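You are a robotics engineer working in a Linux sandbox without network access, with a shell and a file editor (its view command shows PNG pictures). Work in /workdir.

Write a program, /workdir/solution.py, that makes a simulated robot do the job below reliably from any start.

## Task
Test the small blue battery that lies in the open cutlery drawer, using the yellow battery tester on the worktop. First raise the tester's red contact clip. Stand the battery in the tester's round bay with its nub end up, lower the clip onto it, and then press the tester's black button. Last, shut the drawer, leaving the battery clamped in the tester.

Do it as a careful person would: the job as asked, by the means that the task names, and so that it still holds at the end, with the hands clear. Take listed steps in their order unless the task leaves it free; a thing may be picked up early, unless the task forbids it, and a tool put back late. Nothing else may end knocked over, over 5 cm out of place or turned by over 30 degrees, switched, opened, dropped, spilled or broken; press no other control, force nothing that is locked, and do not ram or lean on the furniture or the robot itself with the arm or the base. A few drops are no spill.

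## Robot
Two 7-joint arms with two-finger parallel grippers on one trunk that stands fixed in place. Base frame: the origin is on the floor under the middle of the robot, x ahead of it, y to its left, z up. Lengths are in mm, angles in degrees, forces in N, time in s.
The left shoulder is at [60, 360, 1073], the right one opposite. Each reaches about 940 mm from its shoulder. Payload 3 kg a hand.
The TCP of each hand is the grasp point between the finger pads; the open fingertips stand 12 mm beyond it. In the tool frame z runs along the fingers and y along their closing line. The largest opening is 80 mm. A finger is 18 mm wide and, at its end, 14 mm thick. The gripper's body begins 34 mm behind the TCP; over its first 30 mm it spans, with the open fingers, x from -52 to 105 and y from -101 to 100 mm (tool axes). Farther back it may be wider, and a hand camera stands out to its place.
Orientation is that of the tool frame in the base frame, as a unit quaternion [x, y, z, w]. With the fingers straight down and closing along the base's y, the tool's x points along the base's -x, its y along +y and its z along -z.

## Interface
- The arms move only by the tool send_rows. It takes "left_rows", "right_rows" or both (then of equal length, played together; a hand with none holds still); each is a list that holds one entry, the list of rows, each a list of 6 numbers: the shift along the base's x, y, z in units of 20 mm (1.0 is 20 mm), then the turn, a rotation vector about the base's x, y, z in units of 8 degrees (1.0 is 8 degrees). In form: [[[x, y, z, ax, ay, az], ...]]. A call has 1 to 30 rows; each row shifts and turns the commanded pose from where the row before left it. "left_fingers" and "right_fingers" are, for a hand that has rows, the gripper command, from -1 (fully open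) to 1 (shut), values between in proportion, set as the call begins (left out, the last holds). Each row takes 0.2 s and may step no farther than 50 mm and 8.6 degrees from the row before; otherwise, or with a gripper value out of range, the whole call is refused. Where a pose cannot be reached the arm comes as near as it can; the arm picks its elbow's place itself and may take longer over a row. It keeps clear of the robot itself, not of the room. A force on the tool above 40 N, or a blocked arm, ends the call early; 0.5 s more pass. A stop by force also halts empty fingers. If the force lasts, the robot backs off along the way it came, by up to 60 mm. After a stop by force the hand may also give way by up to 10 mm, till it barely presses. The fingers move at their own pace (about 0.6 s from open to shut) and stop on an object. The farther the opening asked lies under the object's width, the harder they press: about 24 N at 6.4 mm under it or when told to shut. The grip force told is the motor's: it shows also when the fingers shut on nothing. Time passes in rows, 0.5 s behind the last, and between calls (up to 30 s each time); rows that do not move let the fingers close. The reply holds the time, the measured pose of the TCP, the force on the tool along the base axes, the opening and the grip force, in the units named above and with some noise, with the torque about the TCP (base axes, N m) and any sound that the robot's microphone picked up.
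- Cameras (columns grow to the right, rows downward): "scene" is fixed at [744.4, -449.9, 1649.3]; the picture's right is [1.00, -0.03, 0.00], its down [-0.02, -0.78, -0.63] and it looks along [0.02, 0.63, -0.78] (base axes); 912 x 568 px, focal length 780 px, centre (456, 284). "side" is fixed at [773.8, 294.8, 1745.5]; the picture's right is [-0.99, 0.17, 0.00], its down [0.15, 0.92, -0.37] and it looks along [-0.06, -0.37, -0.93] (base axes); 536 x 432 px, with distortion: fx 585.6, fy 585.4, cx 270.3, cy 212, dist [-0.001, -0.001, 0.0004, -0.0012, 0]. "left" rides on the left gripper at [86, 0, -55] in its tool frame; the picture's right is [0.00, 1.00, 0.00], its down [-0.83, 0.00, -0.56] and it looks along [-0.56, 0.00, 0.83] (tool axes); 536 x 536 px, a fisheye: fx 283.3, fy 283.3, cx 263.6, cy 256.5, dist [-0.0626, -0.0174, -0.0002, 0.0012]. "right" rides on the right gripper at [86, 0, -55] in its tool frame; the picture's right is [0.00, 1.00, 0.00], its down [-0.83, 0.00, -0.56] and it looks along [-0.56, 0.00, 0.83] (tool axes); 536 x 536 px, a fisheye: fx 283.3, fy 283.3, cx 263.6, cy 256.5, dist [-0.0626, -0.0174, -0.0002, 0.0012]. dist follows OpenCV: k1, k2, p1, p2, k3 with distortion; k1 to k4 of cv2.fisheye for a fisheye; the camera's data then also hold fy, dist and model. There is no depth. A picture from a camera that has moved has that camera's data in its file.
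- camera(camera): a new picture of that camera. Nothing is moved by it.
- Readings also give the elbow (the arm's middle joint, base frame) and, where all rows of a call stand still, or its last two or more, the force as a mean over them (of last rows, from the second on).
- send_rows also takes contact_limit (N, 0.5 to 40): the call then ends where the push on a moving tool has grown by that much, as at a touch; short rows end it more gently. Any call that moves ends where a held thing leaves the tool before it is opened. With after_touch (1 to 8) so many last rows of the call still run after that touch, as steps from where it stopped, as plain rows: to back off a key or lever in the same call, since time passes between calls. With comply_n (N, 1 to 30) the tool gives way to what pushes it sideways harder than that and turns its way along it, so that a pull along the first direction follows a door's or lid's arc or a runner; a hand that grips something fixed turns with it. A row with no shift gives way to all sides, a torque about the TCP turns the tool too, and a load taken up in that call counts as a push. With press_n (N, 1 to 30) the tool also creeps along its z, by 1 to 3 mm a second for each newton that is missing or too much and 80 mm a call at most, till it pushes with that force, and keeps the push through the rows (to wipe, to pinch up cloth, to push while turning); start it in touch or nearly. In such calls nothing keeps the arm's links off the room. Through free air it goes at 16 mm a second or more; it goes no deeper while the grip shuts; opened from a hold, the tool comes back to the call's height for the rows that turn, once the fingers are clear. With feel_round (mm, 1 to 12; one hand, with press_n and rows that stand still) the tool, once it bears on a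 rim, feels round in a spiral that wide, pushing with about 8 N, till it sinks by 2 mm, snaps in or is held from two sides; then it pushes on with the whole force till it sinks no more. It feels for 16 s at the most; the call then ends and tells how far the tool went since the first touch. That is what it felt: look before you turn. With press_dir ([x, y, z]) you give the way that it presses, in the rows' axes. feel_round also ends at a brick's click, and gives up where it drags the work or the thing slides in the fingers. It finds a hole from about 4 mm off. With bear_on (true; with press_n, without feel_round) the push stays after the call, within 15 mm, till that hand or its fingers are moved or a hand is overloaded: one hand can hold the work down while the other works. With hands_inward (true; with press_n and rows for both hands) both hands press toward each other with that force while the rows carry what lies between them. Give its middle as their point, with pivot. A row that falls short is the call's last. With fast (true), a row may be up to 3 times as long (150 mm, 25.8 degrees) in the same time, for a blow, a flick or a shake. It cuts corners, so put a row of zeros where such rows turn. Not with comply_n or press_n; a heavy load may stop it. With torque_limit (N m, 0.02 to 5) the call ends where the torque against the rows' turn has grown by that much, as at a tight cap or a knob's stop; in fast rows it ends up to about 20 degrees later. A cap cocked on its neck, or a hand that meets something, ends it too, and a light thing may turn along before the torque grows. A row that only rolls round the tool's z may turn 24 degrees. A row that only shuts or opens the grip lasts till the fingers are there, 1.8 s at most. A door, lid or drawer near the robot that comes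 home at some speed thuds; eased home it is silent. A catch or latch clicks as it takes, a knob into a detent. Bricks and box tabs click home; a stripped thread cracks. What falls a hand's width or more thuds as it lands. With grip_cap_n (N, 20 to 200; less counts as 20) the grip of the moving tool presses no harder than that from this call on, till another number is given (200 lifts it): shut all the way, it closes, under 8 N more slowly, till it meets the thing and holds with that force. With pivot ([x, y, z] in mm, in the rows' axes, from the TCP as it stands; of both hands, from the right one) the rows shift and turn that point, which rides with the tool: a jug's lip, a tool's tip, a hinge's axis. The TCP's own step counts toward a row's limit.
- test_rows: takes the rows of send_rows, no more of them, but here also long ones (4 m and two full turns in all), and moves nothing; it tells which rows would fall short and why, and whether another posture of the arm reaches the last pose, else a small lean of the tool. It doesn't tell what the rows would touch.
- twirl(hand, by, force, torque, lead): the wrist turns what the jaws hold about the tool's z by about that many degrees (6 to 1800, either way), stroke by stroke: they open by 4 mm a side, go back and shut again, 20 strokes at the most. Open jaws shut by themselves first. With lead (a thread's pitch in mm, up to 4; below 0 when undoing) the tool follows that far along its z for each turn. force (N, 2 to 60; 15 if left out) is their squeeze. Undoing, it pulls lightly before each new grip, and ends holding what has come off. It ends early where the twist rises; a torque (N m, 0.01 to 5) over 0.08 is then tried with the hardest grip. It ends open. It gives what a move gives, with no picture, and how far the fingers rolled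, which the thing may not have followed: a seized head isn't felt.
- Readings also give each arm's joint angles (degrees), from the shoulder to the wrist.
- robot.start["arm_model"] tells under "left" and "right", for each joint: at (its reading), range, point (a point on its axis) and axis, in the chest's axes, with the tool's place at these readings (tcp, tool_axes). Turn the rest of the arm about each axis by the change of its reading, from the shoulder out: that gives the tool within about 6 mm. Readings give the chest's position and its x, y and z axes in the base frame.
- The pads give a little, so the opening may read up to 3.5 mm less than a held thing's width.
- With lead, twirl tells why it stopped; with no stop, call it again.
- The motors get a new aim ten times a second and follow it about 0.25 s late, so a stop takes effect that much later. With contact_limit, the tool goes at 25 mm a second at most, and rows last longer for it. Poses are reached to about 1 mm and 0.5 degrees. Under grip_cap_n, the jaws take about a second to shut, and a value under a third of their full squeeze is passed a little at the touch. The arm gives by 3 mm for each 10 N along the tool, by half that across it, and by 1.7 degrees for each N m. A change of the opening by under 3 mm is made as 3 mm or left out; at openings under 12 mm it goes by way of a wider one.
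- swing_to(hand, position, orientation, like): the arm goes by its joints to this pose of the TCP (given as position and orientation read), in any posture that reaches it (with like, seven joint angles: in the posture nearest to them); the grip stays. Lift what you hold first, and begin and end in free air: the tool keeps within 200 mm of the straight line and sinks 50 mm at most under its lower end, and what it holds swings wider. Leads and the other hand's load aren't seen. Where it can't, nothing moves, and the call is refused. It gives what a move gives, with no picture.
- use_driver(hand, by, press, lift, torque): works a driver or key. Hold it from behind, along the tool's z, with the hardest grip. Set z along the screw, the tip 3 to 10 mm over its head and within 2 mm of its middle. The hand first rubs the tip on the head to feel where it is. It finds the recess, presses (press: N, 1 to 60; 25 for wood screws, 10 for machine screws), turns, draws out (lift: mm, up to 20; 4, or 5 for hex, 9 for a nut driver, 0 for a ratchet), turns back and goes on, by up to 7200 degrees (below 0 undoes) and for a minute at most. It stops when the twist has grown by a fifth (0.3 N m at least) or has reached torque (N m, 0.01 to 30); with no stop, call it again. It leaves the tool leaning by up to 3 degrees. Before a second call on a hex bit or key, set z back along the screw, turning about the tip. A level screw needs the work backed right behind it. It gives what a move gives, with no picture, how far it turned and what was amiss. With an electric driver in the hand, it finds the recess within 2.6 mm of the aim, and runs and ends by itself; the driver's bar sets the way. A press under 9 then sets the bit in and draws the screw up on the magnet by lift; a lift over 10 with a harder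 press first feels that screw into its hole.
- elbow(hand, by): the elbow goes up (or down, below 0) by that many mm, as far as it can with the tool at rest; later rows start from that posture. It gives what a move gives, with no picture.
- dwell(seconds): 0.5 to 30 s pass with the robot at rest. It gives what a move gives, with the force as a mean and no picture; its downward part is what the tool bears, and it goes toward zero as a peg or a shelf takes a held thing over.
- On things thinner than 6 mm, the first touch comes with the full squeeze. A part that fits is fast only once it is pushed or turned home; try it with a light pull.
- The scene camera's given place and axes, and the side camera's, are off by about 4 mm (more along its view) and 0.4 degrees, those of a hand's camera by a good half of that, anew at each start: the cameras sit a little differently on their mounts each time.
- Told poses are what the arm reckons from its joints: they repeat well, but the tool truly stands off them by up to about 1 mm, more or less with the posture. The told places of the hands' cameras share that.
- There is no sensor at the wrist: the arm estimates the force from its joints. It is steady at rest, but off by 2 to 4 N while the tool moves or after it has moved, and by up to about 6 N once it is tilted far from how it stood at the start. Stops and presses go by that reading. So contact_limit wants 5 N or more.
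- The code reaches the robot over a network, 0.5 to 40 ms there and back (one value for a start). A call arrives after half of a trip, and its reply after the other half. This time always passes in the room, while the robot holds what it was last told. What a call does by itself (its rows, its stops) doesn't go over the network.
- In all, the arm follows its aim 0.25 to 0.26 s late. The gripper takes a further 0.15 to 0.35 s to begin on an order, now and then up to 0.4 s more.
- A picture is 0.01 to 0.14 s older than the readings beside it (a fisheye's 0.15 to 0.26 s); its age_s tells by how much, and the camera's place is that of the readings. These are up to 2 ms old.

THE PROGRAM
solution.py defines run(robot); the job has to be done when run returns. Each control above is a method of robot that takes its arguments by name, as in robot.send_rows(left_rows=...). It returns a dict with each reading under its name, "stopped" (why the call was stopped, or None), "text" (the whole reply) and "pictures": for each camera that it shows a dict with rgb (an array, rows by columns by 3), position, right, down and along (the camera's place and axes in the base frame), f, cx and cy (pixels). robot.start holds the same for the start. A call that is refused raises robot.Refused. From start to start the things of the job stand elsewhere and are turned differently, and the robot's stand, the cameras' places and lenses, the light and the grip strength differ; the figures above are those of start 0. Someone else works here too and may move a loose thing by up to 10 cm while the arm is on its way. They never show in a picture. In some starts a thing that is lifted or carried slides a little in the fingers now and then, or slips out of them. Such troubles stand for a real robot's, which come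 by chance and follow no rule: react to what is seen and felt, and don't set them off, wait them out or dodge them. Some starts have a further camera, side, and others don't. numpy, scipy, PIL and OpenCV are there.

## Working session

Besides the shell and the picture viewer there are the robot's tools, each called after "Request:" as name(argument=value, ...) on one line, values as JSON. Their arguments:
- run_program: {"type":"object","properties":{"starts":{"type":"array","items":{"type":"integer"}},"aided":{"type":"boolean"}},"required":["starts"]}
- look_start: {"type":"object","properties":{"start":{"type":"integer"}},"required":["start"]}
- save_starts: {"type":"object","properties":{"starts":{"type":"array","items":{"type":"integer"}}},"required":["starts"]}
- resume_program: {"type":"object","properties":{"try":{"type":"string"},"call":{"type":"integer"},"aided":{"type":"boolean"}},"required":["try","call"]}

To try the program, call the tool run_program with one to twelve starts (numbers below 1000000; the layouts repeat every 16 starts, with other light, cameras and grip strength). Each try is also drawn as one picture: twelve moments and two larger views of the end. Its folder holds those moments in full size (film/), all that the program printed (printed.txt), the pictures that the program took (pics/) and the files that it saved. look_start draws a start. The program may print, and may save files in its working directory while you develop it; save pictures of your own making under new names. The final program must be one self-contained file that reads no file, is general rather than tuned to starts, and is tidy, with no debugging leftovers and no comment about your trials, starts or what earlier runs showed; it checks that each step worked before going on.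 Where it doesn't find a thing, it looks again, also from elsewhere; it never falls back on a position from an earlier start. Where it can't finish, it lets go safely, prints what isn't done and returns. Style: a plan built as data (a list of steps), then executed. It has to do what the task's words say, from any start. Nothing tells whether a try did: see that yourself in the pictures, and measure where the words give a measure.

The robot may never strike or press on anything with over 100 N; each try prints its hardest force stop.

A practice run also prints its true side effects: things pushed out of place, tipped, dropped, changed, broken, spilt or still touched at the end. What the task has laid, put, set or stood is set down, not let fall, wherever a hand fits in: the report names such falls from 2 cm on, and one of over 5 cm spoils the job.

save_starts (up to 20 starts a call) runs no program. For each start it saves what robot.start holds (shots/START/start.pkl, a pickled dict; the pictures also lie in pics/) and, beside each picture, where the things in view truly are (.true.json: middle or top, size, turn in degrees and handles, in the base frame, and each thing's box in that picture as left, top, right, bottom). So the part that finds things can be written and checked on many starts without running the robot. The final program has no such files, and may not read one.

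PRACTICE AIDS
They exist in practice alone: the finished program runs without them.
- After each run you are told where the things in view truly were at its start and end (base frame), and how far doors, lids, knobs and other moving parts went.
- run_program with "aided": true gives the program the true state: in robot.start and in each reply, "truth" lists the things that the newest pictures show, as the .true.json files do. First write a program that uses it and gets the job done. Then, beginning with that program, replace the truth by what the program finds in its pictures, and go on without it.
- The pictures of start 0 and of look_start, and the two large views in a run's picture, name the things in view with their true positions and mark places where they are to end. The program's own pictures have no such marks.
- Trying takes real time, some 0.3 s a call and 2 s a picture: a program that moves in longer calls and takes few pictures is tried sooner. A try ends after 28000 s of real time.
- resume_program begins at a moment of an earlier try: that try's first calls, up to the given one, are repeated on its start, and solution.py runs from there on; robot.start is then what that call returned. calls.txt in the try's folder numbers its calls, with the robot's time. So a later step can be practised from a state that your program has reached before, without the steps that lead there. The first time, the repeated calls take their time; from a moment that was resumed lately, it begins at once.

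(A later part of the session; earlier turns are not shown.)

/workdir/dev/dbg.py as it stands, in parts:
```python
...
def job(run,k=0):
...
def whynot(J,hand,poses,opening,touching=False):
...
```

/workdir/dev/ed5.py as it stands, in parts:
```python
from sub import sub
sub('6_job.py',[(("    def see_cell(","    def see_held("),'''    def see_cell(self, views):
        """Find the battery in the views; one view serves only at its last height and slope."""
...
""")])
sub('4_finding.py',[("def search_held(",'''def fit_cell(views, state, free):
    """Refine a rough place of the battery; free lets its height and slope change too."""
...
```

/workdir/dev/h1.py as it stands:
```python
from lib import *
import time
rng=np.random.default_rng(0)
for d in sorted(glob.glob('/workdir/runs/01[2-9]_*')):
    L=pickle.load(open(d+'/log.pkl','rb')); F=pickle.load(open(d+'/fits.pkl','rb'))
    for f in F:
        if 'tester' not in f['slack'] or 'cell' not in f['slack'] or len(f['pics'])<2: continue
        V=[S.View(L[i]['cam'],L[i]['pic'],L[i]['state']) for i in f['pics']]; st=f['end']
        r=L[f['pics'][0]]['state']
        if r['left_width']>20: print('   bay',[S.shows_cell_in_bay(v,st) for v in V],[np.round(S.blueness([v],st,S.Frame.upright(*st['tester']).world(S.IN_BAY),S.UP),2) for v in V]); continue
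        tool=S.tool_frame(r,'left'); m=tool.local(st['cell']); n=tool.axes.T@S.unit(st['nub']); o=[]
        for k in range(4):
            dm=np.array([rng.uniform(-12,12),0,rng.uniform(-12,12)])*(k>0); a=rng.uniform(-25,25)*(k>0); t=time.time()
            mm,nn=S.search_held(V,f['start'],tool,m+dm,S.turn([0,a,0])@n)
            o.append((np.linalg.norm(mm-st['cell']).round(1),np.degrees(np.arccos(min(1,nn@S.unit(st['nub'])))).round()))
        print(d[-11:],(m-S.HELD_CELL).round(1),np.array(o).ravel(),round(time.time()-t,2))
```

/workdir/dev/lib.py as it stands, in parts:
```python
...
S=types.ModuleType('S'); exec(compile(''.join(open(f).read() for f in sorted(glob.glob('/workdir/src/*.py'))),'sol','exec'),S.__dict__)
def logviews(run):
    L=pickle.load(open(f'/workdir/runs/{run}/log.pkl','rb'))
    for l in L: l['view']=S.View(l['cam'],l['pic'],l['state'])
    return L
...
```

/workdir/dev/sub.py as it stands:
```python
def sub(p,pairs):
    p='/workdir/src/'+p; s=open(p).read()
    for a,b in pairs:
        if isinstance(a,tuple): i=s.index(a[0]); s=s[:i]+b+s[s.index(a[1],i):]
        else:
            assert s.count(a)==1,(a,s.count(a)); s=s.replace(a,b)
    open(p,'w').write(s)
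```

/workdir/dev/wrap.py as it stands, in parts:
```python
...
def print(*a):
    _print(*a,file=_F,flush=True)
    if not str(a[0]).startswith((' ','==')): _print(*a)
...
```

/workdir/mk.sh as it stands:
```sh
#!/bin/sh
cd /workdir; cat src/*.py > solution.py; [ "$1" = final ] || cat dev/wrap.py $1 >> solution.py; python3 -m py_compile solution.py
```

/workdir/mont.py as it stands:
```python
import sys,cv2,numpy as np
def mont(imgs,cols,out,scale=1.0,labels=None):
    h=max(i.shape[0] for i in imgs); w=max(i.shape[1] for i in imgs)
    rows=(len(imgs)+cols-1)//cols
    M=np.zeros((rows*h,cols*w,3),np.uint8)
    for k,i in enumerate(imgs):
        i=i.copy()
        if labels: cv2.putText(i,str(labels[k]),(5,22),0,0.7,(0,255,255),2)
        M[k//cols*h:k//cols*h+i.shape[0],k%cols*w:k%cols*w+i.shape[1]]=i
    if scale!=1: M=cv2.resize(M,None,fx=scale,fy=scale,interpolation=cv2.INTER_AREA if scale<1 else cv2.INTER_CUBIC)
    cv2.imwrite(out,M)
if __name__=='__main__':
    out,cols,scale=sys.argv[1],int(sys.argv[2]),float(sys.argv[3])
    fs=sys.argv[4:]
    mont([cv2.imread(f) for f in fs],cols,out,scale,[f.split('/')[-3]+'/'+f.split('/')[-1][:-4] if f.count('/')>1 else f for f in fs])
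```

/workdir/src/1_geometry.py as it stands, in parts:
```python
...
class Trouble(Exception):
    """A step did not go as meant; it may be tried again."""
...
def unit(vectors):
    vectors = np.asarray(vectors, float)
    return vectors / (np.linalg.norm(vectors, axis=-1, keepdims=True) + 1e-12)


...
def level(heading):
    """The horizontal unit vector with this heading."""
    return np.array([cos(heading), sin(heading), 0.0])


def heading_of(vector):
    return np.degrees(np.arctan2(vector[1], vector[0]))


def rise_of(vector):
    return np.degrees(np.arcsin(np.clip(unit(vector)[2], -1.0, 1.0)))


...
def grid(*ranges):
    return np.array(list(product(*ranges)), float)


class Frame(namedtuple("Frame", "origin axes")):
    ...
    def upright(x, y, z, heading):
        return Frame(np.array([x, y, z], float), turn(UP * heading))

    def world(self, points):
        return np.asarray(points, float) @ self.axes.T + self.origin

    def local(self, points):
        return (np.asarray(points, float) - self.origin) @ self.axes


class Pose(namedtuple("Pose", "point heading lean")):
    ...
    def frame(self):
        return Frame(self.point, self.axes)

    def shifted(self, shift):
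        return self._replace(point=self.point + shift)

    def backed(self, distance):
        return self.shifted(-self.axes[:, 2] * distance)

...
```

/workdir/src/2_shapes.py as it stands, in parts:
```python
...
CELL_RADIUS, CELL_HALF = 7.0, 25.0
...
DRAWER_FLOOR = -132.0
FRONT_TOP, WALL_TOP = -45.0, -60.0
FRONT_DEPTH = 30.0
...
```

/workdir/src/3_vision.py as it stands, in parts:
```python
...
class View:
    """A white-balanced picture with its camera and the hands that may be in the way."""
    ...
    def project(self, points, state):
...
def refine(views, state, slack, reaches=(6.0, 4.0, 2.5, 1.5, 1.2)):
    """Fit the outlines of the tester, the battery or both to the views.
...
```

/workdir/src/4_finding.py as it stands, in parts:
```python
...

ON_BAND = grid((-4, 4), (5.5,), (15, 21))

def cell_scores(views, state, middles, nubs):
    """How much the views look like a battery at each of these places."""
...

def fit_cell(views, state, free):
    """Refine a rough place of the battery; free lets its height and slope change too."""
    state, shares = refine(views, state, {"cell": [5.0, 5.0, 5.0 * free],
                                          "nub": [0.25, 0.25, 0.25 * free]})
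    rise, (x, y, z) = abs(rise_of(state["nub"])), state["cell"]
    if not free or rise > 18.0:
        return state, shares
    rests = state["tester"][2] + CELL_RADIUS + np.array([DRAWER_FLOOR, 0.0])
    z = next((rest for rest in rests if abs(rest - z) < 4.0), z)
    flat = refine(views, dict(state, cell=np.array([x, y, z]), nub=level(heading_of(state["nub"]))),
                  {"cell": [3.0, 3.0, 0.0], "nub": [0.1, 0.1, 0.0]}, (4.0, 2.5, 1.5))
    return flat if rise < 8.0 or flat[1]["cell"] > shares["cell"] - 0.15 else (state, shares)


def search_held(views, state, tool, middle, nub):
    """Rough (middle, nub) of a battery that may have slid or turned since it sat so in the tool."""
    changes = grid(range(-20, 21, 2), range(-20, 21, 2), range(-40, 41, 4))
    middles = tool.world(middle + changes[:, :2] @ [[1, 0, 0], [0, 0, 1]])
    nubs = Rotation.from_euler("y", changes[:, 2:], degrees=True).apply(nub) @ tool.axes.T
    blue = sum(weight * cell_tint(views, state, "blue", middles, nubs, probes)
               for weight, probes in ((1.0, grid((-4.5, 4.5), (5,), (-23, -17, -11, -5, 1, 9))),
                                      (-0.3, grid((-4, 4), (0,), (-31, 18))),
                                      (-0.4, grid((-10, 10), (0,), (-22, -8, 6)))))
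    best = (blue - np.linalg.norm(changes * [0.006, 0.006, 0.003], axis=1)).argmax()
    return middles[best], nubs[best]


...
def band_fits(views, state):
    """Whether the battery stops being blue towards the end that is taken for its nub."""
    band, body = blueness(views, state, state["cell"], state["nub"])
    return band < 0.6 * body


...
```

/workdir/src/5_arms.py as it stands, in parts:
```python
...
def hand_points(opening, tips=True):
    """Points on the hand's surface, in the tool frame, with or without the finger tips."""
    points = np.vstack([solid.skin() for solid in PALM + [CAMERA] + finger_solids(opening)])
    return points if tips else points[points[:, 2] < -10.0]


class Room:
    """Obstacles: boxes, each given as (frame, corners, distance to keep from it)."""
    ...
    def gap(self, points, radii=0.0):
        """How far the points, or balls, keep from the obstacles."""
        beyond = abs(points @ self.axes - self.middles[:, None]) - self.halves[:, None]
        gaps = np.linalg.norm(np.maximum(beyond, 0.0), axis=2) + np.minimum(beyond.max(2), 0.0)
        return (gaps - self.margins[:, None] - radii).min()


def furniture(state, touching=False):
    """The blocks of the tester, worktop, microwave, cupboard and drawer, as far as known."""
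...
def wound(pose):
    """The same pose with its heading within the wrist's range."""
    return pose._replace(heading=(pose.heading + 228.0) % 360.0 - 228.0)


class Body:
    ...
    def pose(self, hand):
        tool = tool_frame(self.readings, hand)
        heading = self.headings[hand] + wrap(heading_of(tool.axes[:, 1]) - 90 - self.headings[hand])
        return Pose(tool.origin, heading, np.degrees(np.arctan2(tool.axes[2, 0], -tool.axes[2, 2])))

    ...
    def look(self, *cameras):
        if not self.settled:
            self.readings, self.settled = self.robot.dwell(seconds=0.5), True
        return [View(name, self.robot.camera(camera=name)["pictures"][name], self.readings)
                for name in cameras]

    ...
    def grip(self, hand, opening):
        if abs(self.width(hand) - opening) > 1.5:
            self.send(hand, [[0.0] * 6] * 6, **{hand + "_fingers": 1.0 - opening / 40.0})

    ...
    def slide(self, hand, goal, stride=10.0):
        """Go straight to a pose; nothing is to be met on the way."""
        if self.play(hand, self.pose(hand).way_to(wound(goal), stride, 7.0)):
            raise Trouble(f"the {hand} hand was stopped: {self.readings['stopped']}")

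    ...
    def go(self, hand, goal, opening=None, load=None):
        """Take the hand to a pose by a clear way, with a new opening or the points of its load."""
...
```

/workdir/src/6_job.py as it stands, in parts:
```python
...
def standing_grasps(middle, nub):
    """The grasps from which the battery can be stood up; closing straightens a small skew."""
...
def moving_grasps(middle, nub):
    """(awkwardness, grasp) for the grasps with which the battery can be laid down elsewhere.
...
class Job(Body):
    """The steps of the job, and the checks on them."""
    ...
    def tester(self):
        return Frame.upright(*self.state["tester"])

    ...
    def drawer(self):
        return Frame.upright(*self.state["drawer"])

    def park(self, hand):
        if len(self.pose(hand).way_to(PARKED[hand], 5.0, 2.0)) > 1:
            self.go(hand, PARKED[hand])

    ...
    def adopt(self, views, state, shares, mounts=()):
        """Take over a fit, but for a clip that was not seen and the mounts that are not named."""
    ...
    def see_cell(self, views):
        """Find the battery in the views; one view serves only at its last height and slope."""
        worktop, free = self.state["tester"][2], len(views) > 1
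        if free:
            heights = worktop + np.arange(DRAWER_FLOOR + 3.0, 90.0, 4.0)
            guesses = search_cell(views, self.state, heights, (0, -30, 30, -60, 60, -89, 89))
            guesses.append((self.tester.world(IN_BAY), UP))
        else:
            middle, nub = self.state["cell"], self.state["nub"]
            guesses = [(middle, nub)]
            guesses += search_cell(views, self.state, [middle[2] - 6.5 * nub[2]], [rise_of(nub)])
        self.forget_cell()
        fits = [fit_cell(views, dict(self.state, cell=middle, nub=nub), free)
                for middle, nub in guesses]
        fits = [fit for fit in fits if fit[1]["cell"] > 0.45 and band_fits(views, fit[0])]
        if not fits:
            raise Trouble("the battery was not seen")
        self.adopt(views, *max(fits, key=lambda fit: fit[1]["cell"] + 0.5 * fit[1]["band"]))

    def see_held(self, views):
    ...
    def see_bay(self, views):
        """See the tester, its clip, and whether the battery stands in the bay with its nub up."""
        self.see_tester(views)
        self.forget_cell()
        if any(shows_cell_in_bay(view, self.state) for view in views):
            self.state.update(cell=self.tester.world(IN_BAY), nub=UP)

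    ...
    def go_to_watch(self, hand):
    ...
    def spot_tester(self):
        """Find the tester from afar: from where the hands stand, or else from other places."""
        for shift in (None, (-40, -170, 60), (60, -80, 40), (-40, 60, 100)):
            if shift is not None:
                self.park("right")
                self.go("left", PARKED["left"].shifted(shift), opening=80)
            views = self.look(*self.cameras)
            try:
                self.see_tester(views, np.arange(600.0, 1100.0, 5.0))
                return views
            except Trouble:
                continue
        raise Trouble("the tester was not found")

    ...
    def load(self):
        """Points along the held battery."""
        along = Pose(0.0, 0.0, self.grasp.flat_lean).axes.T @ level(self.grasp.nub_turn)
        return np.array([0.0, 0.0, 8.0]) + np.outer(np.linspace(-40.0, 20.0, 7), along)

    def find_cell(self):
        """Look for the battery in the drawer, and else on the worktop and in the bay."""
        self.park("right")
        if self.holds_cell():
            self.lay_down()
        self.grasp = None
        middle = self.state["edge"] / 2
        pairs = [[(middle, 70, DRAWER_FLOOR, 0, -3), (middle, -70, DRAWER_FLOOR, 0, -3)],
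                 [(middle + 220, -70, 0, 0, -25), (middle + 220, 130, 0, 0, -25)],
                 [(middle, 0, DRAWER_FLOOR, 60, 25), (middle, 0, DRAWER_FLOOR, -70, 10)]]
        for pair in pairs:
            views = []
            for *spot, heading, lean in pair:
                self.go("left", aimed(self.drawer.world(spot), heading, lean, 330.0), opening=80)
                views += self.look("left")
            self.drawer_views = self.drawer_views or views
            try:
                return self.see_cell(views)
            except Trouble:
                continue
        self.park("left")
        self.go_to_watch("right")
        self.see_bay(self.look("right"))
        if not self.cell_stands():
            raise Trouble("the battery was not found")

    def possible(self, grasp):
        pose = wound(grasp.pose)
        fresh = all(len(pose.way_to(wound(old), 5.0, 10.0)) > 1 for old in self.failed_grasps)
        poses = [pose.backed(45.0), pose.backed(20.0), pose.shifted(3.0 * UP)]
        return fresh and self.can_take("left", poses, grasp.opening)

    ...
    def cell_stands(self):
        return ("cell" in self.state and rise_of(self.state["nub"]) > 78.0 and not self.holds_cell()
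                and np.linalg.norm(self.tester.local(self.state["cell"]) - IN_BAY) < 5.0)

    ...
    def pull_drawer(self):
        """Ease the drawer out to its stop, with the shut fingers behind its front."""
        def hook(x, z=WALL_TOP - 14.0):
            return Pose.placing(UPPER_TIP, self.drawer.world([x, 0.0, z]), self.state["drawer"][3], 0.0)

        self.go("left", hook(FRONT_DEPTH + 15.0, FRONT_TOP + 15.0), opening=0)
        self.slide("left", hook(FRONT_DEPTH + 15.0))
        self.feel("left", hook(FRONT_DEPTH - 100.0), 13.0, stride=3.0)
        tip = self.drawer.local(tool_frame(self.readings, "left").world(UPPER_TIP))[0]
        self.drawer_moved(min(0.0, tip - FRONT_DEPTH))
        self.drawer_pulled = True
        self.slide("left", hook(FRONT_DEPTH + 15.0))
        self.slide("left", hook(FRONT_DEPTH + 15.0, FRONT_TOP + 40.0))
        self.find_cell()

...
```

View /workdir/v/a.png

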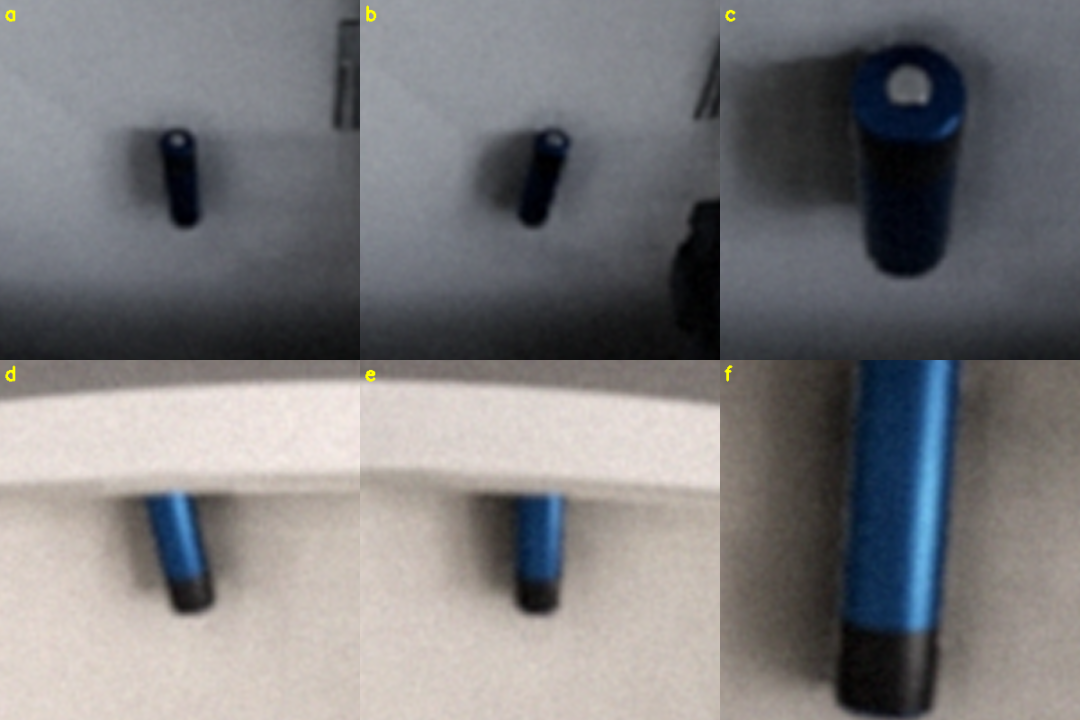

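```bash
cd /workdir/dev; cat > ed6.py <<'EOF'
from sub import sub
sub('4_finding.py',[(("def fit_cell(","def search_held("),'''def fit_cell(views, state, free):
    """Refine a rough place of the battery; free lets its height and slope change too."""
    state, shares = refine(views, state, {"cell": [5.0, 5.0, 5.0 * free],
                                          "nub": [0.25, 0.25, 0.25 * free]})
    rise, (x, y, z) = abs(rise_of(state["nub"])), state["cell"]
    rests = state["tester"][2] + CELL_RADIUS + np.array([DRAWER_FLOOR, 0.0])
    resting = abs(rests - z) < 5.0
    if not free or (rise > 18.0 and not resting.any()):
        return state, shares
    middle = np.array([x, y, rests[resting][0] if resting.any() else z])
    flat = refine(views, dict(state, cell=middle, nub=level(heading_of(state["nub"]))),
                  {"cell": [4.0, 4.0, 0.0], "nub": [0.15, 0.15, 0.0]}, (4.0, 2.5, 1.5))
    if resting.any() or rise < 8.0 or flat[1]["cell"] > shares["cell"] - 0.15:
        return flat
    return state, shares


'''),
("ON_BAND = grid((-4, 4), (5.5,), (15, 21))","ON_BAND = grid((-3.5, 3.5), (6,), (15, 19))"),
])
sub('6_job.py',[("""        fits = [fit for fit in fits if fit[1]["cell"] > 0.45 and band_fits(views, fit[0])]
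        if not fits:
            raise Trouble("the battery was not seen")
        self.adopt(views, *max(fits, key=lambda fit: fit[1]["cell"] + 0.5 * fit[1]["band"]))
""","""        fits = [(state, shares) for state, shares in fits
                if shares["cell"] > 0.45 and band_fits(views, state)]
        if not fits:
            raise Trouble("the battery was not seen")
        merits = [shares["cell"] + cell_scores(views, state, state["cell"][None],
                                               unit(state["nub"])[None]) for state, shares in fits]
        self.adopt(views, *fits[np.argmax(merits)])
"""),
("""        self.park("left")
        self.go_to_watch("right")
        self.see_bay(self.look("right"))
        if not self.cell_stands():
            raise Trouble("the battery was not found")
""","""        self.park("left")
        self.go_to_watch("right")
        self.see_bay(self.look("right"))
        if not self.cell_stands():
            if self.drawer_pulled:
                raise Trouble("the battery was not found")
            self.pull_drawer()
"""),
("""Look for the battery in the drawer, and else on the worktop and in the bay.""","""Look for the battery in the drawer, on the worktop, in the bay and deeper in the drawer."""),
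("""        self.go("left", hook(FRONT_DEPTH + 15.0, FRONT_TOP + 15.0), opening=0)
""","""        self.park("right")
        self.go("left", hook(FRONT_DEPTH + 15.0, FRONT_TOP + 15.0), opening=0)
""")])
EOF
python3 ed6.py; python3 h4.py | grep -v "015_start10.*not seen"; python3 h1.py | grep -c False;  python3 - <<'EOF'
from lib import *
L=logviews('011_start0'); ims=[np.ascontiguousarray(L[i]['pic']['rgb'][...,::-1]) for i in (11,12,13,16,17,28)]
mont(ims,3,'/workdir/v/a.png',.7,list('abcdef'))
EOF
```

```text
175
011_start0 [11] not seen
011_start0 [12, 13] not seen
011_start0 [20, 21] not seen
011_start0 [28, 29] not seen
011_start10 [13, 14] [-1.5 -2.7 -0.1] 1 0
011_start10 [17, 18] [-1.3 -2.8 -0.1] 1 0
012_start10 [9, 10] [-1.6 -2.8 -1.2] 1 0
012_start10 [11, 12] [-2.1 -2.4 -1.2] 0 0
012_start15 [9, 10] [ 0.9  0.5 -0.5] 180 0
014_start25 [11] [-0.4 -0.7  1.5] 2 -26
014_start25 [12] [ 0.1 -0.6  1.5] 1 -22
015_start10 [9, 10] [-1.5 -2.8 -0.4] 1 0
016_start24 [40] [ 0.1 -2.   2.3] 0 -7
016_start24 [41] [ 0.2 -2.2  2.3] 1 -6
016_start24 [42] [ -1.  -11.1   2.3] -180 -7
0
```

View /workdir/v/a.png

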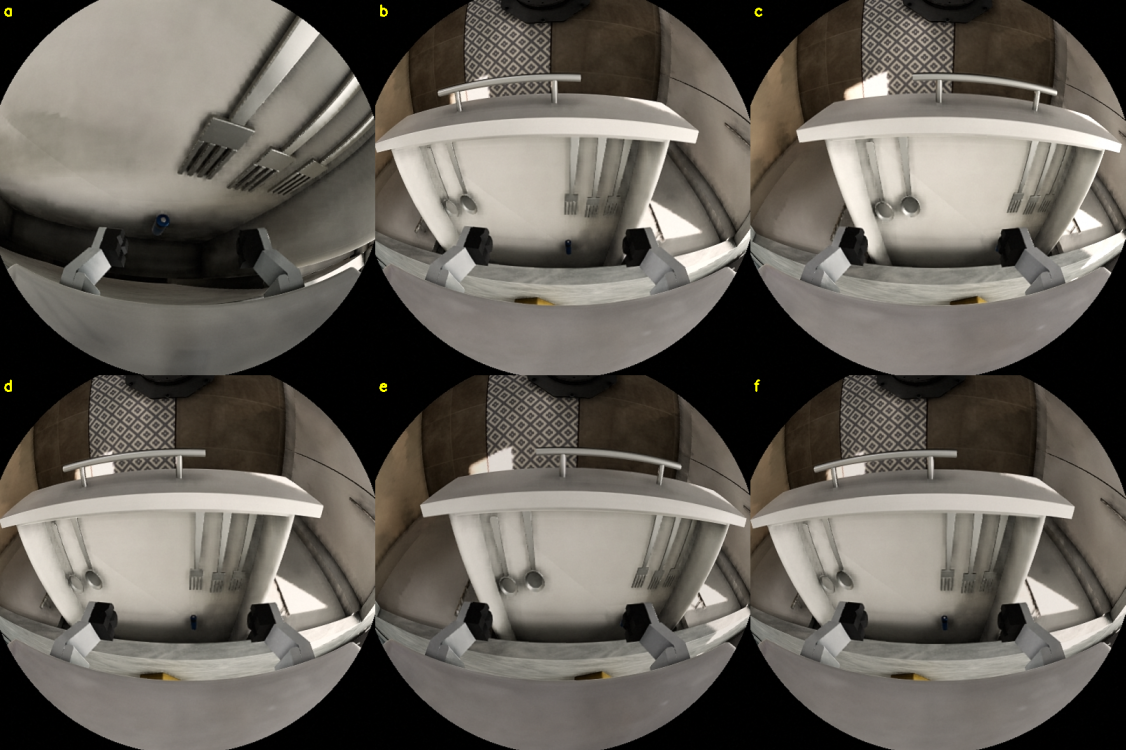

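```bash
cd /workdir; cat > dev/hook_drop.py <<'EOF'

# dev: let the battery go near the tester, twice
_lu=Job.line_up; _n=[0]
def _line(self,heading,aim):
    if _n[0]<3:
        _n[0]+=1
        import random
        r=random.Random(int(self.robot.start['left_position'][0]*10)+_n[0])
        self.slide("left",self.upright(heading,[r.uniform(-5,15),r.uniform(5,35),r.uniform(55,70)]))
        self.grip("left",30); self.robot.dwell(seconds=1.5)
        raise Trouble("dev drop")
    return _lu(self,heading,aim)
Job.line_up=_line
EOF
./mk.sh dev/hook_drop.py
```

```text
(no output)
```

Request:
run_program(starts=[25,27,29], aided=true)

```text
start 25: the program ran to its end; ended at 250 s after 170 calls; force stops 0; side effects: none; picture: runs/017_start25/film.png
truly, at the start (base frame, mm): battery tester contact clip middle [753.0, 93.0, 993.0], turned to -0.0 degrees (shut 0.0, open 110.0); alkaline cell middle [500.0, 9.0, 785.0], turned 6.0 degrees; battery tester bay top [755.0, 90.0, 940.0], turned -150.0 degrees; battery tester button middle [735.0, 124.0, 939.0], slid to -0.0 (shut 0.0, open 2.0); galley top drawer middle [628.0, 9.0, 792.0], slid to 300.0 (shut 0.0, open 377.0); microwave power dial middle [851.0, 417.0, 1094.0], turned to 180.0 degrees (shut 0.0, open 180.0); microwave timer dial middle [851.0, 417.0, 1002.0], turned to 0.0 degrees (shut 0.0, open 300.0); battery tester middle [780.0, 122.0, 948.0], turned -150.0 degrees; battery tester needle middle [806.0, 130.0, 940.0], turned to 0.0 degrees (shut 0.0, open 96.0); microwave door middle [833.0, 633.0, 1044.0], turned to 0.0 degrees (shut 0.0, open 100.0); dessert spoon middle [583.0, -161.0, 783.0], turned -89.0 degrees; fork middle [572.0, 182.0, 780.0], turned -92.0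 degrees
truly, at the end (base frame, mm): battery tester contact clip middle [767.0, 70.0, 1010.0], turned to 102.6 degrees (shut 0.0, open 110.0); alkaline cell middle [409.0, 112.0, 788.0], turned -82.0 degrees; battery tester bay top [755.0, 89.0, 940.0], turned -150.0 degrees; battery tester button middle [736.0, 123.0, 939.0], slid to -0.0 (shut 0.0, open 2.0); galley top drawer middle [551.0, 9.0, 792.0], slid to 377.2 (shut 0.0, open 377.0); microwave power dial middle [851.0, 417.0, 1094.0], turned to 180.0 degrees (shut 0.0, open 180.0); microwave timer dial middle [851.0, 417.0, 1002.0], turned to 0.0 degrees (shut 0.0, open 300.0); battery tester middle [780.0, 122.0, 948.0], turned -150.0 degrees; battery tester needle middle [806.0, 130.0, 940.0], turned to 0.0 degrees (shut 0.0, open 96.0); fork middle [494.0, 182.0, 780.0], turned -92.0 degrees; fork middle [498.0, 142.0, 780.0], turned -91.0 degrees; dessert spoon middle [506.0, -161.0, 783.0], turned -89.0 degrees
truly, parts that move: battery tester contact clip turns from 0 (shut) to 110 (open) degrees: -0 at the start, -0 to 102.6 on the way, 102.6 at the end; battery tester button slides from 0 (shut) to 2 (open) mm: -0 at the start, -0 to -0 on the way, -0 at the end; galley top drawer slides from 0 (shut) to 377 (open) mm: 300 at the start, 300 to 377.2 on the way, 377.2 at the end; microwave power dial turns from 0 (shut) to 180 (open) degrees: 180 at the start, 180 to 180 on the way, 180 at the end; microwave timer dial turns from 0 (shut) to 300 (open) degrees: 0 at the start, 0 to 0 on the way, 0 at the end; battery tester needle turns from 0 (shut) to 96 (open) degrees: 0 at the start, 0 to 0 on the way, 0 at the end; microwave door turns from 0 (shut) to 100 (open) degrees: 0 at the start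, 0 to 0 on the way, 0 at the end; galley second drawer slides from 0 (shut) to 377 (open) mm: 0 at the start, 0 to 0 on the way, 0 at the end
Could not stand the battery in the bay: dev drop.
Could not stand the battery in the bay: dev drop.
Could not lay the battery handy: there is no room to take the battery.
Could not lay the battery handy: there is no room to take the battery.
Could not lay the battery handy: there is no room to take the battery.
Could not lay the battery handy: there is no room to take the battery.
Could not lay the battery handy: there is no room to take the battery.
Could not lay the battery handy: there is no room to take the battery.
Could not lay the battery handy: there is no room to take the battery.
Could not lay the battery handy: there is no room to take the battery.
Could not lay the battery handy: there is no room to take the battery.
Could not lay the battery handy: there is no room to take the battery.
Not done: lay the battery handy; stand the battery in the bay; lower the clip; press the button; shut the drawer; take the hands away.

start 27: the program ran to its end; ended at 425 s after 296 calls; force stops 0; side effects: none; picture: runs/017_start27/film.png
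truly, at the start (base frame, mm): battery tester contact clip middle [853.0, 64.0, 993.0], turned to -0.0 degrees (shut 0.0, open 110.0); alkaline cell middle [733.0, 17.0, 785.0], turned 21.0 degrees; battery tester bay top [855.0, 61.0, 940.0], turned -150.0 degrees; battery tester button middle [835.0, 95.0, 939.0], slid to -0.0 (shut 0.0, open 2.0); galley top drawer middle [728.0, -41.0, 792.0], slid to 300.0 (shut 0.0, open 377.0); microwave power dial middle [951.0, 367.0, 1094.0], turned to 180.0 degrees (shut 0.0, open 180.0); microwave timer dial middle [951.0, 367.0, 1002.0], turned to 0.0 degrees (shut 0.0, open 300.0); dessert spoon middle [667.0, -158.0, 783.0], turned -89.0 degrees; dessert spoon middle [683.0, -211.0, 783.0], turned -89.0 degrees; microwave door middle [933.0, 583.0, 1044.0], turned to 0.0 degrees (shut 0.0, open 100.0)
truly, at the end (base frame, mm): battery tester contact clip middle [866.0, 41.0, 1010.0], turned to 100.6 degrees (shut 0.0, open 110.0); alkaline cell middle [851.0, 84.0, 961.0], turned 8.0 degrees; battery tester bay top [855.0, 61.0, 940.0], turned -150.0 degrees; battery tester button middle [835.0, 94.0, 939.0], slid to -0.0 (shut 0.0, open 2.0); galley top drawer middle [651.0, -41.0, 792.0], slid to 377.2 (shut 0.0, open 377.0); microwave power dial middle [951.0, 367.0, 1094.0], turned to 180.0 degrees (shut 0.0, open 180.0); dessert spoon middle [606.0, -211.0, 783.0], turned -89.0 degrees; fork middle [594.0, 132.0, 780.0], turned -92.0 degrees; microwave timer dial middle [951.0, 367.0, 1002.0], turned to 0.0 degrees (shut 0.0, open 300.0); dessert spoon middle [590.0, -158.0, 783.0], turned -89.0 degrees; mini oven door middle [339.0, -712.0, 1071.0], turned to -0.0 degrees (shut 0.0, open 88.0)
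truly, parts that move: battery tester contact clip turns from 0 (shut) to 110 (open) degrees: -0 at the start, -0 to 100.6 on the way, 100.6 at the end; battery tester button slides from 0 (shut) to 2 (open) mm: -0 at the start, -0 to -0 on the way, -0 at the end; galley top drawer slides from 0 (shut) to 377 (open) mm: 300 at the start, 299.9 to 377.2 on the way, 377.2 at the end; microwave power dial turns from 0 (shut) to 180 (open) degrees: 180 at the start, 180 to 180 on the way, 180 at the end; microwave timer dial turns from 0 (shut) to 300 (open) degrees: 0 at the start, 0 to 0 on the way, 0 at the end; microwave door turns from 0 (shut) to 100 (open) degrees: 0 at the start, 0 to 0 on the way, 0 at the end; mini oven door turns from 0 (shut) to 88 (open) degrees: -0 at the start, -0 to -0 on the way, -0 at the end; battery tester needle turns from 0 (shut) to 96 (open) degrees: 0 at the start, 0 to 0 on the way, 0 at the end
Could not stand the battery in the bay: dev drop.
Could not stand the battery in the bay: dev drop.
Could not stand the battery in the bay: dev drop.
Could not lay the battery handy: there is no room to take the battery.
Could not lay the battery handy: there is no room to take the battery.
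Could not lay the battery handy: there is no room to take the battery.
Could not lay the battery handy: there is no room to take the battery.
Could not lay the battery handy: there is no room to take the battery.
Could not lay the battery handy: there is no room to take the battery.
Could not lay the battery handy: there is no room to take the battery.
Could not lay the battery handy: there is no room to take the battery.
Could not lay the battery handy: there is no room to take the battery.
Could not lay the battery handy: there is no room to take the battery.
Not done: lay the battery handy; stand the battery in the bay; lower the clip; press the button; shut the drawer; take the hands away.

start 29: the program ran to its end; ended at 575 s after 355 calls; force stops 0; side effects: none; picture: runs/017_start29/film.png
truly, at the start (base frame, mm): battery tester contact clip middle [803.0, -32.0, 993.0], turned to -0.0 degrees (shut 0.0, open 110.0); alkaline cell middle [606.0, -33.0, 785.0], turned -40.0 degrees; battery tester bay top [805.0, -35.0, 940.0], turned -150.0 degrees; battery tester button middle [785.0, -1.0, 939.0], slid to -0.0 (shut 0.0, open 2.0); galley top drawer middle [678.0, 9.0, 792.0], slid to 300.0 (shut 0.0, open 377.0); microwave power dial middle [901.0, 417.0, 1094.0], turned to 180.0 degrees (shut 0.0, open 180.0); battery tester middle [830.0, -3.0, 948.0], turned -150.0 degrees; battery tester needle middle [856.0, 5.0, 940.0], turned to 0.0 degrees (shut 0.0, open 96.0); fork middle [622.0, 182.0, 780.0], turned -92.0 degrees; fork middle [625.0, 142.0, 780.0], turned -91.0 degrees; dessert spoon middle [633.0, -161.0, 783.0], turned -89.0 degrees; microwave timer dial middle [901.0, 417.0, 1002.0], turned to 0.0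 degrees (shut 0.0, open 300.0); fork middle [617.0, 101.0, 780.0], turned -91.0 degrees; dessert spoon middle [617.0, -108.0, 783.0], turned -89.0 degrees
truly, at the end (base frame, mm): battery tester contact clip middle [813.0, -53.0, 1010.0], turned to 102.1 degrees (shut 0.0, open 110.0); alkaline cell middle [832.0, -5.0, 946.0], turned 4.0 degrees; battery tester bay top [803.0, -33.0, 940.0], turned -151.0 degrees; battery tester button middle [784.0, 1.0, 939.0], slid to -0.0 (shut 0.0, open 2.0); galley top drawer middle [601.0, 9.0, 792.0], slid to 377.2 (shut 0.0, open 377.0); microwave power dial middle [901.0, 417.0, 1094.0], turned to 180.0 degrees (shut 0.0, open 180.0); microwave timer dial middle [901.0, 417.0, 1002.0], turned to 0.0 degrees (shut 0.0, open 300.0); fork middle [544.0, 182.0, 780.0], turned -92.0 degrees; fork middle [548.0, 141.0, 780.0], turned -92.0 degrees; mini oven door middle [289.0, -662.0, 1071.0], turned to -0.0 degrees (shut 0.0, open 88.0); dessert spoon middle [556.0, -161.0, 783.0], turned -89.0 degrees; fork middle [539.0, 101.0, 780.0], turned -91.0 degrees
truly, parts that move: battery tester contact clip turns from 0 (shut) to 110 (open) degrees: -0 at the start, -0 to 102.1 on the way, 102.1 at the end; battery tester button slides from 0 (shut) to 2 (open) mm: -0 at the start, -0 to -0 on the way, -0 at the end; galley top drawer slides from 0 (shut) to 377 (open) mm: 300 at the start, 299.9 to 377.2 on the way, 377.2 at the end; microwave power dial turns from 0 (shut) to 180 (open) degrees: 180 at the start, 180 to 180 on the way, 180 at the end; battery tester needle turns from 0 (shut) to 96 (open) degrees: 0 at the start, 0 to 0 on the way, 0 at the end; microwave timer dial turns from 0 (shut) to 300 (open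) degrees: 0 at the start, 0 to 0 on the way, 0 at the end; mini oven door turns from 0 (shut) to 88 (open) degrees: -0 at the start, -0 to -0 on the way, -0 at the end; galley second drawer slides from 0 (shut) to 377 (open) mm: 0 at the start, 0 to 0 on the way, 0 at the end
Could not take the battery by its nub end: the left hand was stopped: stopped in row 3 (left hand): the held thing left the tool; the commanded pose is now the measured one.
Could not take the battery by its nub end: the battery was not seen.
Could not stand the battery in the bay: dev drop.
Could not stand the battery in the bay: dev drop.
Could not take the battery by its nub end: the left hand was stopped: stopped in row 3 (left hand): the held thing left the tool; the commanded pose is now the measured one.
Could not stand the battery in the bay: the left hand was stopped: stopped in row 5 (left hand): the held thing left the tool; the commanded pose is now the measured one.
Could not stand the battery in the bay: dev drop.
Could not lay the battery handy: there is no room to take the battery.
Could not lay the battery handy: there is no room to take the battery.
Could not lay the battery handy: there is no room to take the battery.
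Could not lay the battery handy: there is no room to take the battery.
Could not lay the battery handy: there is no room to take the battery.
Could not lay the battery handy: the fingers did not get hold of the battery.
Could not lay the battery handy: there is no room to take the battery.
Could not lay the battery handy: the arm cannot reach the battery that way.
Could not lay the battery handy: there is no room to take the battery.
Could not lay the battery handy: there is no room to take the battery.
Not done: lay the battery handy; stand the battery in the bay; lower the clip; press the button; shut the drawer; take the hands away.
```

```bash
cd /workdir; for s in 25 27 29; do echo == $s; grep "fit.* cell" runs/017_start$s/trace.txt | grep -v tester | tail -$([ $s = 29 ] && echo 14 || echo 3) | cut -c1-150; done; cd dev; python3 - <<'EOF'
from lib import *
ims=[]
for run in ('017_start25','017_start27','017_start29'):
    L=pickle.load(open(f'/workdir/runs/{run}/log.pkl','rb'))
    for l in L[-2:]:
        v=S.View(l['cam'],l['pic'],l['state']); c=[t for m in L for t in m['truth'] if t['name']=='alkaline cell'][-1]; p=v.project(np.array([c['centre']],float),l['est'])[0]
        k=2.5; M=np.array([[k,0,200-k*p[0]],[0,k,200-k*p[1]]]); ims.append(cv2.warpAffine(np.ascontiguousarray(l['pic']['rgb'][...,::-1]),M,(400,400),flags=cv2.INTER_CUBIC))
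mont(ims,3,'/workdir/v/a.png',.9,list('abcdef'))
EOF
```

```text
== 25
  fit 60 [45, 46]  cell [407.5 111.7 786.9] nub -83 rise 8 [err [-1.5 -0.3 -1.1]] {'cell': 0.75, 'band': 0.87}
  fit 61 [45, 46]  cell [408.8 112.1 783.3] nub -80 rise 0 [err [-0.2  0.1 -4.7]] {'cell': 0.74, 'band': 0.54}
  fit 62 [45, 46]  cell [754.4  89.1 963.3] nub 0 rise 90 [err [345.4 -22.9 175.3]] {}
== 27
  fit 125 [73, 74]  cell [910.2  83.4 958.5] nub -176 rise 12 [err [59.2 -0.6 -2.5]] {'cell': 0.39, 'band': 0.21}
  fit 126 [73, 74]  cell [910.3  83.6 958.5] nub -178 rise 0 [err [59.3 -0.4 -2.5]] {'cell': 0.4, 'band': 0.31}
  fit 127 [73, 74]  cell [855.5  56.4 963.2] nub -81 rise 67 [err [  4.5 -27.6   2.2]] {'cell': 0.21, 'band': 0.2}
== 29
  fit 96 [73, 74]  cell [802.5 -32.7 965.2] nub 0 rise 90 [err [-29.5 -27.7  19.2]] {}
  fit 97 [75, 76]  cell [830.9  -4.3 947.4] nub 4 rise 1 [err [-1.1  0.7  1.4]] {'cell': 0.94, 'band': 0.88}
  fit 98 [75, 76]  cell [830.7  -4.3 947.4] nub 4 rise 0 [err [-1.3  0.7  1.4]] {'cell': 0.92, 'band': 1.0}
  fit 99 [75, 76]  cell [794.5 -34.4 964.7] nub -43 rise 77 [err [-37.5 -29.4  18.7]] {'cell': 0.37, 'band': 0.11}
  fit 100 [77]  cell [831.6  -5.1 947.4] nub 5 rise 0 [err [-0.4 -0.1  1.4]] {'cell': 0.93, 'band': 0.73}
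  fit 101 [77]  cell [831.8  -7.2 947.4] nub -2 rise 0 [err [-0.2 -2.2  1.4]] {'cell': 0.43, 'band': 0.73}
  fit 102 [78, 79]  cell [802.5 -32.7 965.2] nub 0 rise 90 [err [-29.5 -27.7  19.2]] {}
  fit 103 [80, 81]  cell [831.6  -4.6 947.1] nub 5 rise 1 [err [-0.4  0.4  1.1]] {'cell': 0.9, 'band': 0.88}
  fit 104 [80, 81]  cell [831.5  -4.6 947.1] nub 5 rise 0 [err [-0.5  0.4  1.1]] {'cell': 0.88, 'band': 0.96}
  fit 105 [80, 81]  cell [795.8 -35.1 963.8] nub -39 rise 79 [err [-36.2 -30.1  17.8]] {'cell': 0.42, 'band': 0.09}
  fit 106 [82, 83]  cell [802.5 -32.7 965.2] nub 0 rise 90 [err [-29.5 -27.7  19.2]] {}
  fit 107 [84, 85]  cell [832.3  -4.9 946.6] nub 5 rise 1 [err [0.3 0.1 0.6]] {'cell': 0.9, 'band': 0.97}
  fit 108 [84, 85]  cell [832.3  -4.8 946.6] nub 5 rise 0 [err [0.3 0.2 0.6]] {'cell': 0.91, 'band': 1.0}
  fit 109 [84, 85]  cell [795.  -34.5 964.5] nub -43 rise 79 [err [-37.  -29.5  18.5]] {'cell': 0.39, 'band': 0.13}
```

View /workdir/v/a.png

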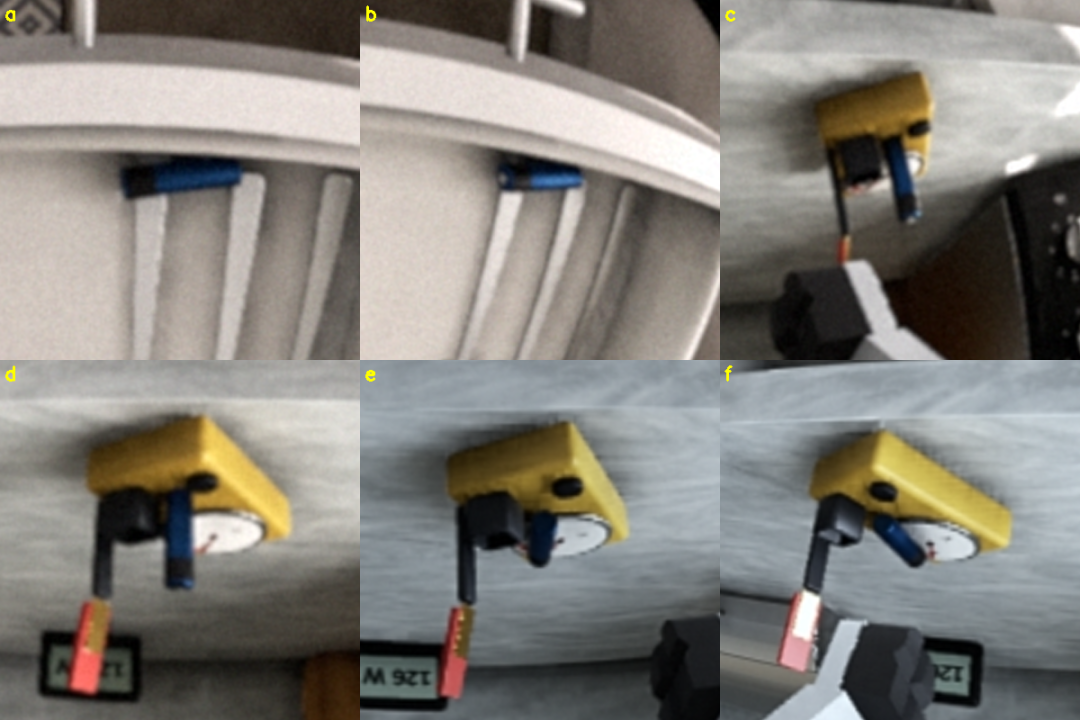

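```bash
cd /workdir/dev; cat > h5.py <<'EOF'
from dbg import *
S.clutter=lambda *a:0.0
for run in ('017_start25','017_start27','017_start29'):
    F=pickle.load(open(f'/workdir/runs/{run}/fail.pkl','rb'))[0]; k=[i for i,f in enumerate(F) if f['step']==4][0]
    J,f,L=job(run,k); J.drawer_views=[None]; c,n=J.state['cell'],J.state['nub']
    print(run,c,n,'tester-local',J.tester.local(c),'drawer-local',J.drawer.local(c))
    for g in S.standing_grasps(c,n)[:4]: whynot(J,'left',[g.pose.backed(45),g.pose.backed(20),g.pose.shifted(3*S.UP)],g.opening)
    room=S.Room(S.furniture(J.state)); G=S.moving_grasps(c,n)
    gaps=[min(room.gap(p.frame.world(S.hand_points(g.opening))) for p in (g.pose.backed(45),g.pose.backed(20),g.pose.shifted(3*S.UP))) for a,g in G]
    for i in np.argsort(gaps)[::-1][:4]: a,g=G[i]; print(' ',round(gaps[i],1),round(a,1),round(S.wound(g.pose).heading),g.pose.lean,g[1:],J.possible(g))
EOF
python3 h5.py
```

```text
017_start25 [408.69 112.46 783.35] [ 0.17 -0.98  0.  ] tester-local [-287.4   193.52 -125.  ] drawer-local [  56.19  107.31 -125.  ]
gaps [np.float64(-14.3), np.float64(-13.9), np.float64(-14.2)] ball 20 13 ball 2 13 ball -9 13 [ 26.  34.  21. 119. -35.  75.  -9.]
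gaps [np.float64(-14.4), np.float64(-14.4), np.float64(-14.3)] ball 13 9 ball 1 9 ball -9 13 [ 26.  33.  21. 121. -39.  73. -11.]
gaps [np.float64(-13.6), np.float64(-14.4), np.float64(-13.9)] ball 21 13 ball 3 13 ball -8 13 [ 25.  34.  20. 118. -31.  76.  -7.]
gaps [np.float64(-10.9), np.float64(-12.5), np.float64(-13.0)] ball 5 9 ball -7 9 ball -13 9 [ 27.  32.  21. 123. -42.  72. -13.]
  -8.1 6.0 -2 0 (66, 50.0, -78, 0) False
  -8.3 6.3 -2 -12 (66, 50.0, -78, -12) False
  -8.3 4.0 -2 0 (66, 50.0, -78, 0) False
  -8.5 4.5 10 0 (66, 50.0, -90, 0) False
017_start27 [850.81  83.38 943.64] [ 0.18  0.02 -0.98] tester-local [ 7.39 21.29 33.81] drawer-local [397.41 128.08  33.81]
  -5.2 7.7 -222 -44 (53, 14.0, 180, np.float64(35.554652347987684)) False
  -5.2 2.9 -174 -44 (26, 14.0, 180, np.float64(35.554652347987684)) False
  -5.5 4.4 -186 -44 (30, 14.0, 180, np.float64(35.554652347987684)) False
  -5.5 5.3 -198 -44 (35, 14.0, 180, np.float64(35.554652347987684)) False
017_start29 [831.85  -3.7  946.8 ] [1.   0.08 0.  ] tester-local [39.65 11.27 36.61] drawer-local [428.23 -12.23  36.61]
gaps [np.float64(32.1), np.float64(14.4), np.float64(3.3)] ik fail [15. 27.  6. 67.  2. 97. 22.]
gaps [np.float64(32.1), np.float64(14.4), np.float64(3.3)] ik fail [15. 27.  6. 66.  1. 97. 20.]
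gaps [np.float64(32.1), np.float64(14.4), np.float64(3.3)] ik fail [15. 27.  5. 67.  2. 96. 23.]
gaps [np.float64(32.1), np.float64(14.4), np.float64(3.3)] ik fail [15. 28.  6. 66.  1. 97. 19.]
  3.1 4.1 -187 -32 (30, 14.0, 180, np.float64(-32.0)) False
  3.1 2.3 -163 -32 (30, 14.0, 180, np.float64(-32.0)) False
  3.1 5.0 -199 -32 (35, 14.0, 180, np.float64(-32.0)) False
  3.1 2.4 -175 -24 (26, 14.0, 180, np.float64(-24.0)) False
```

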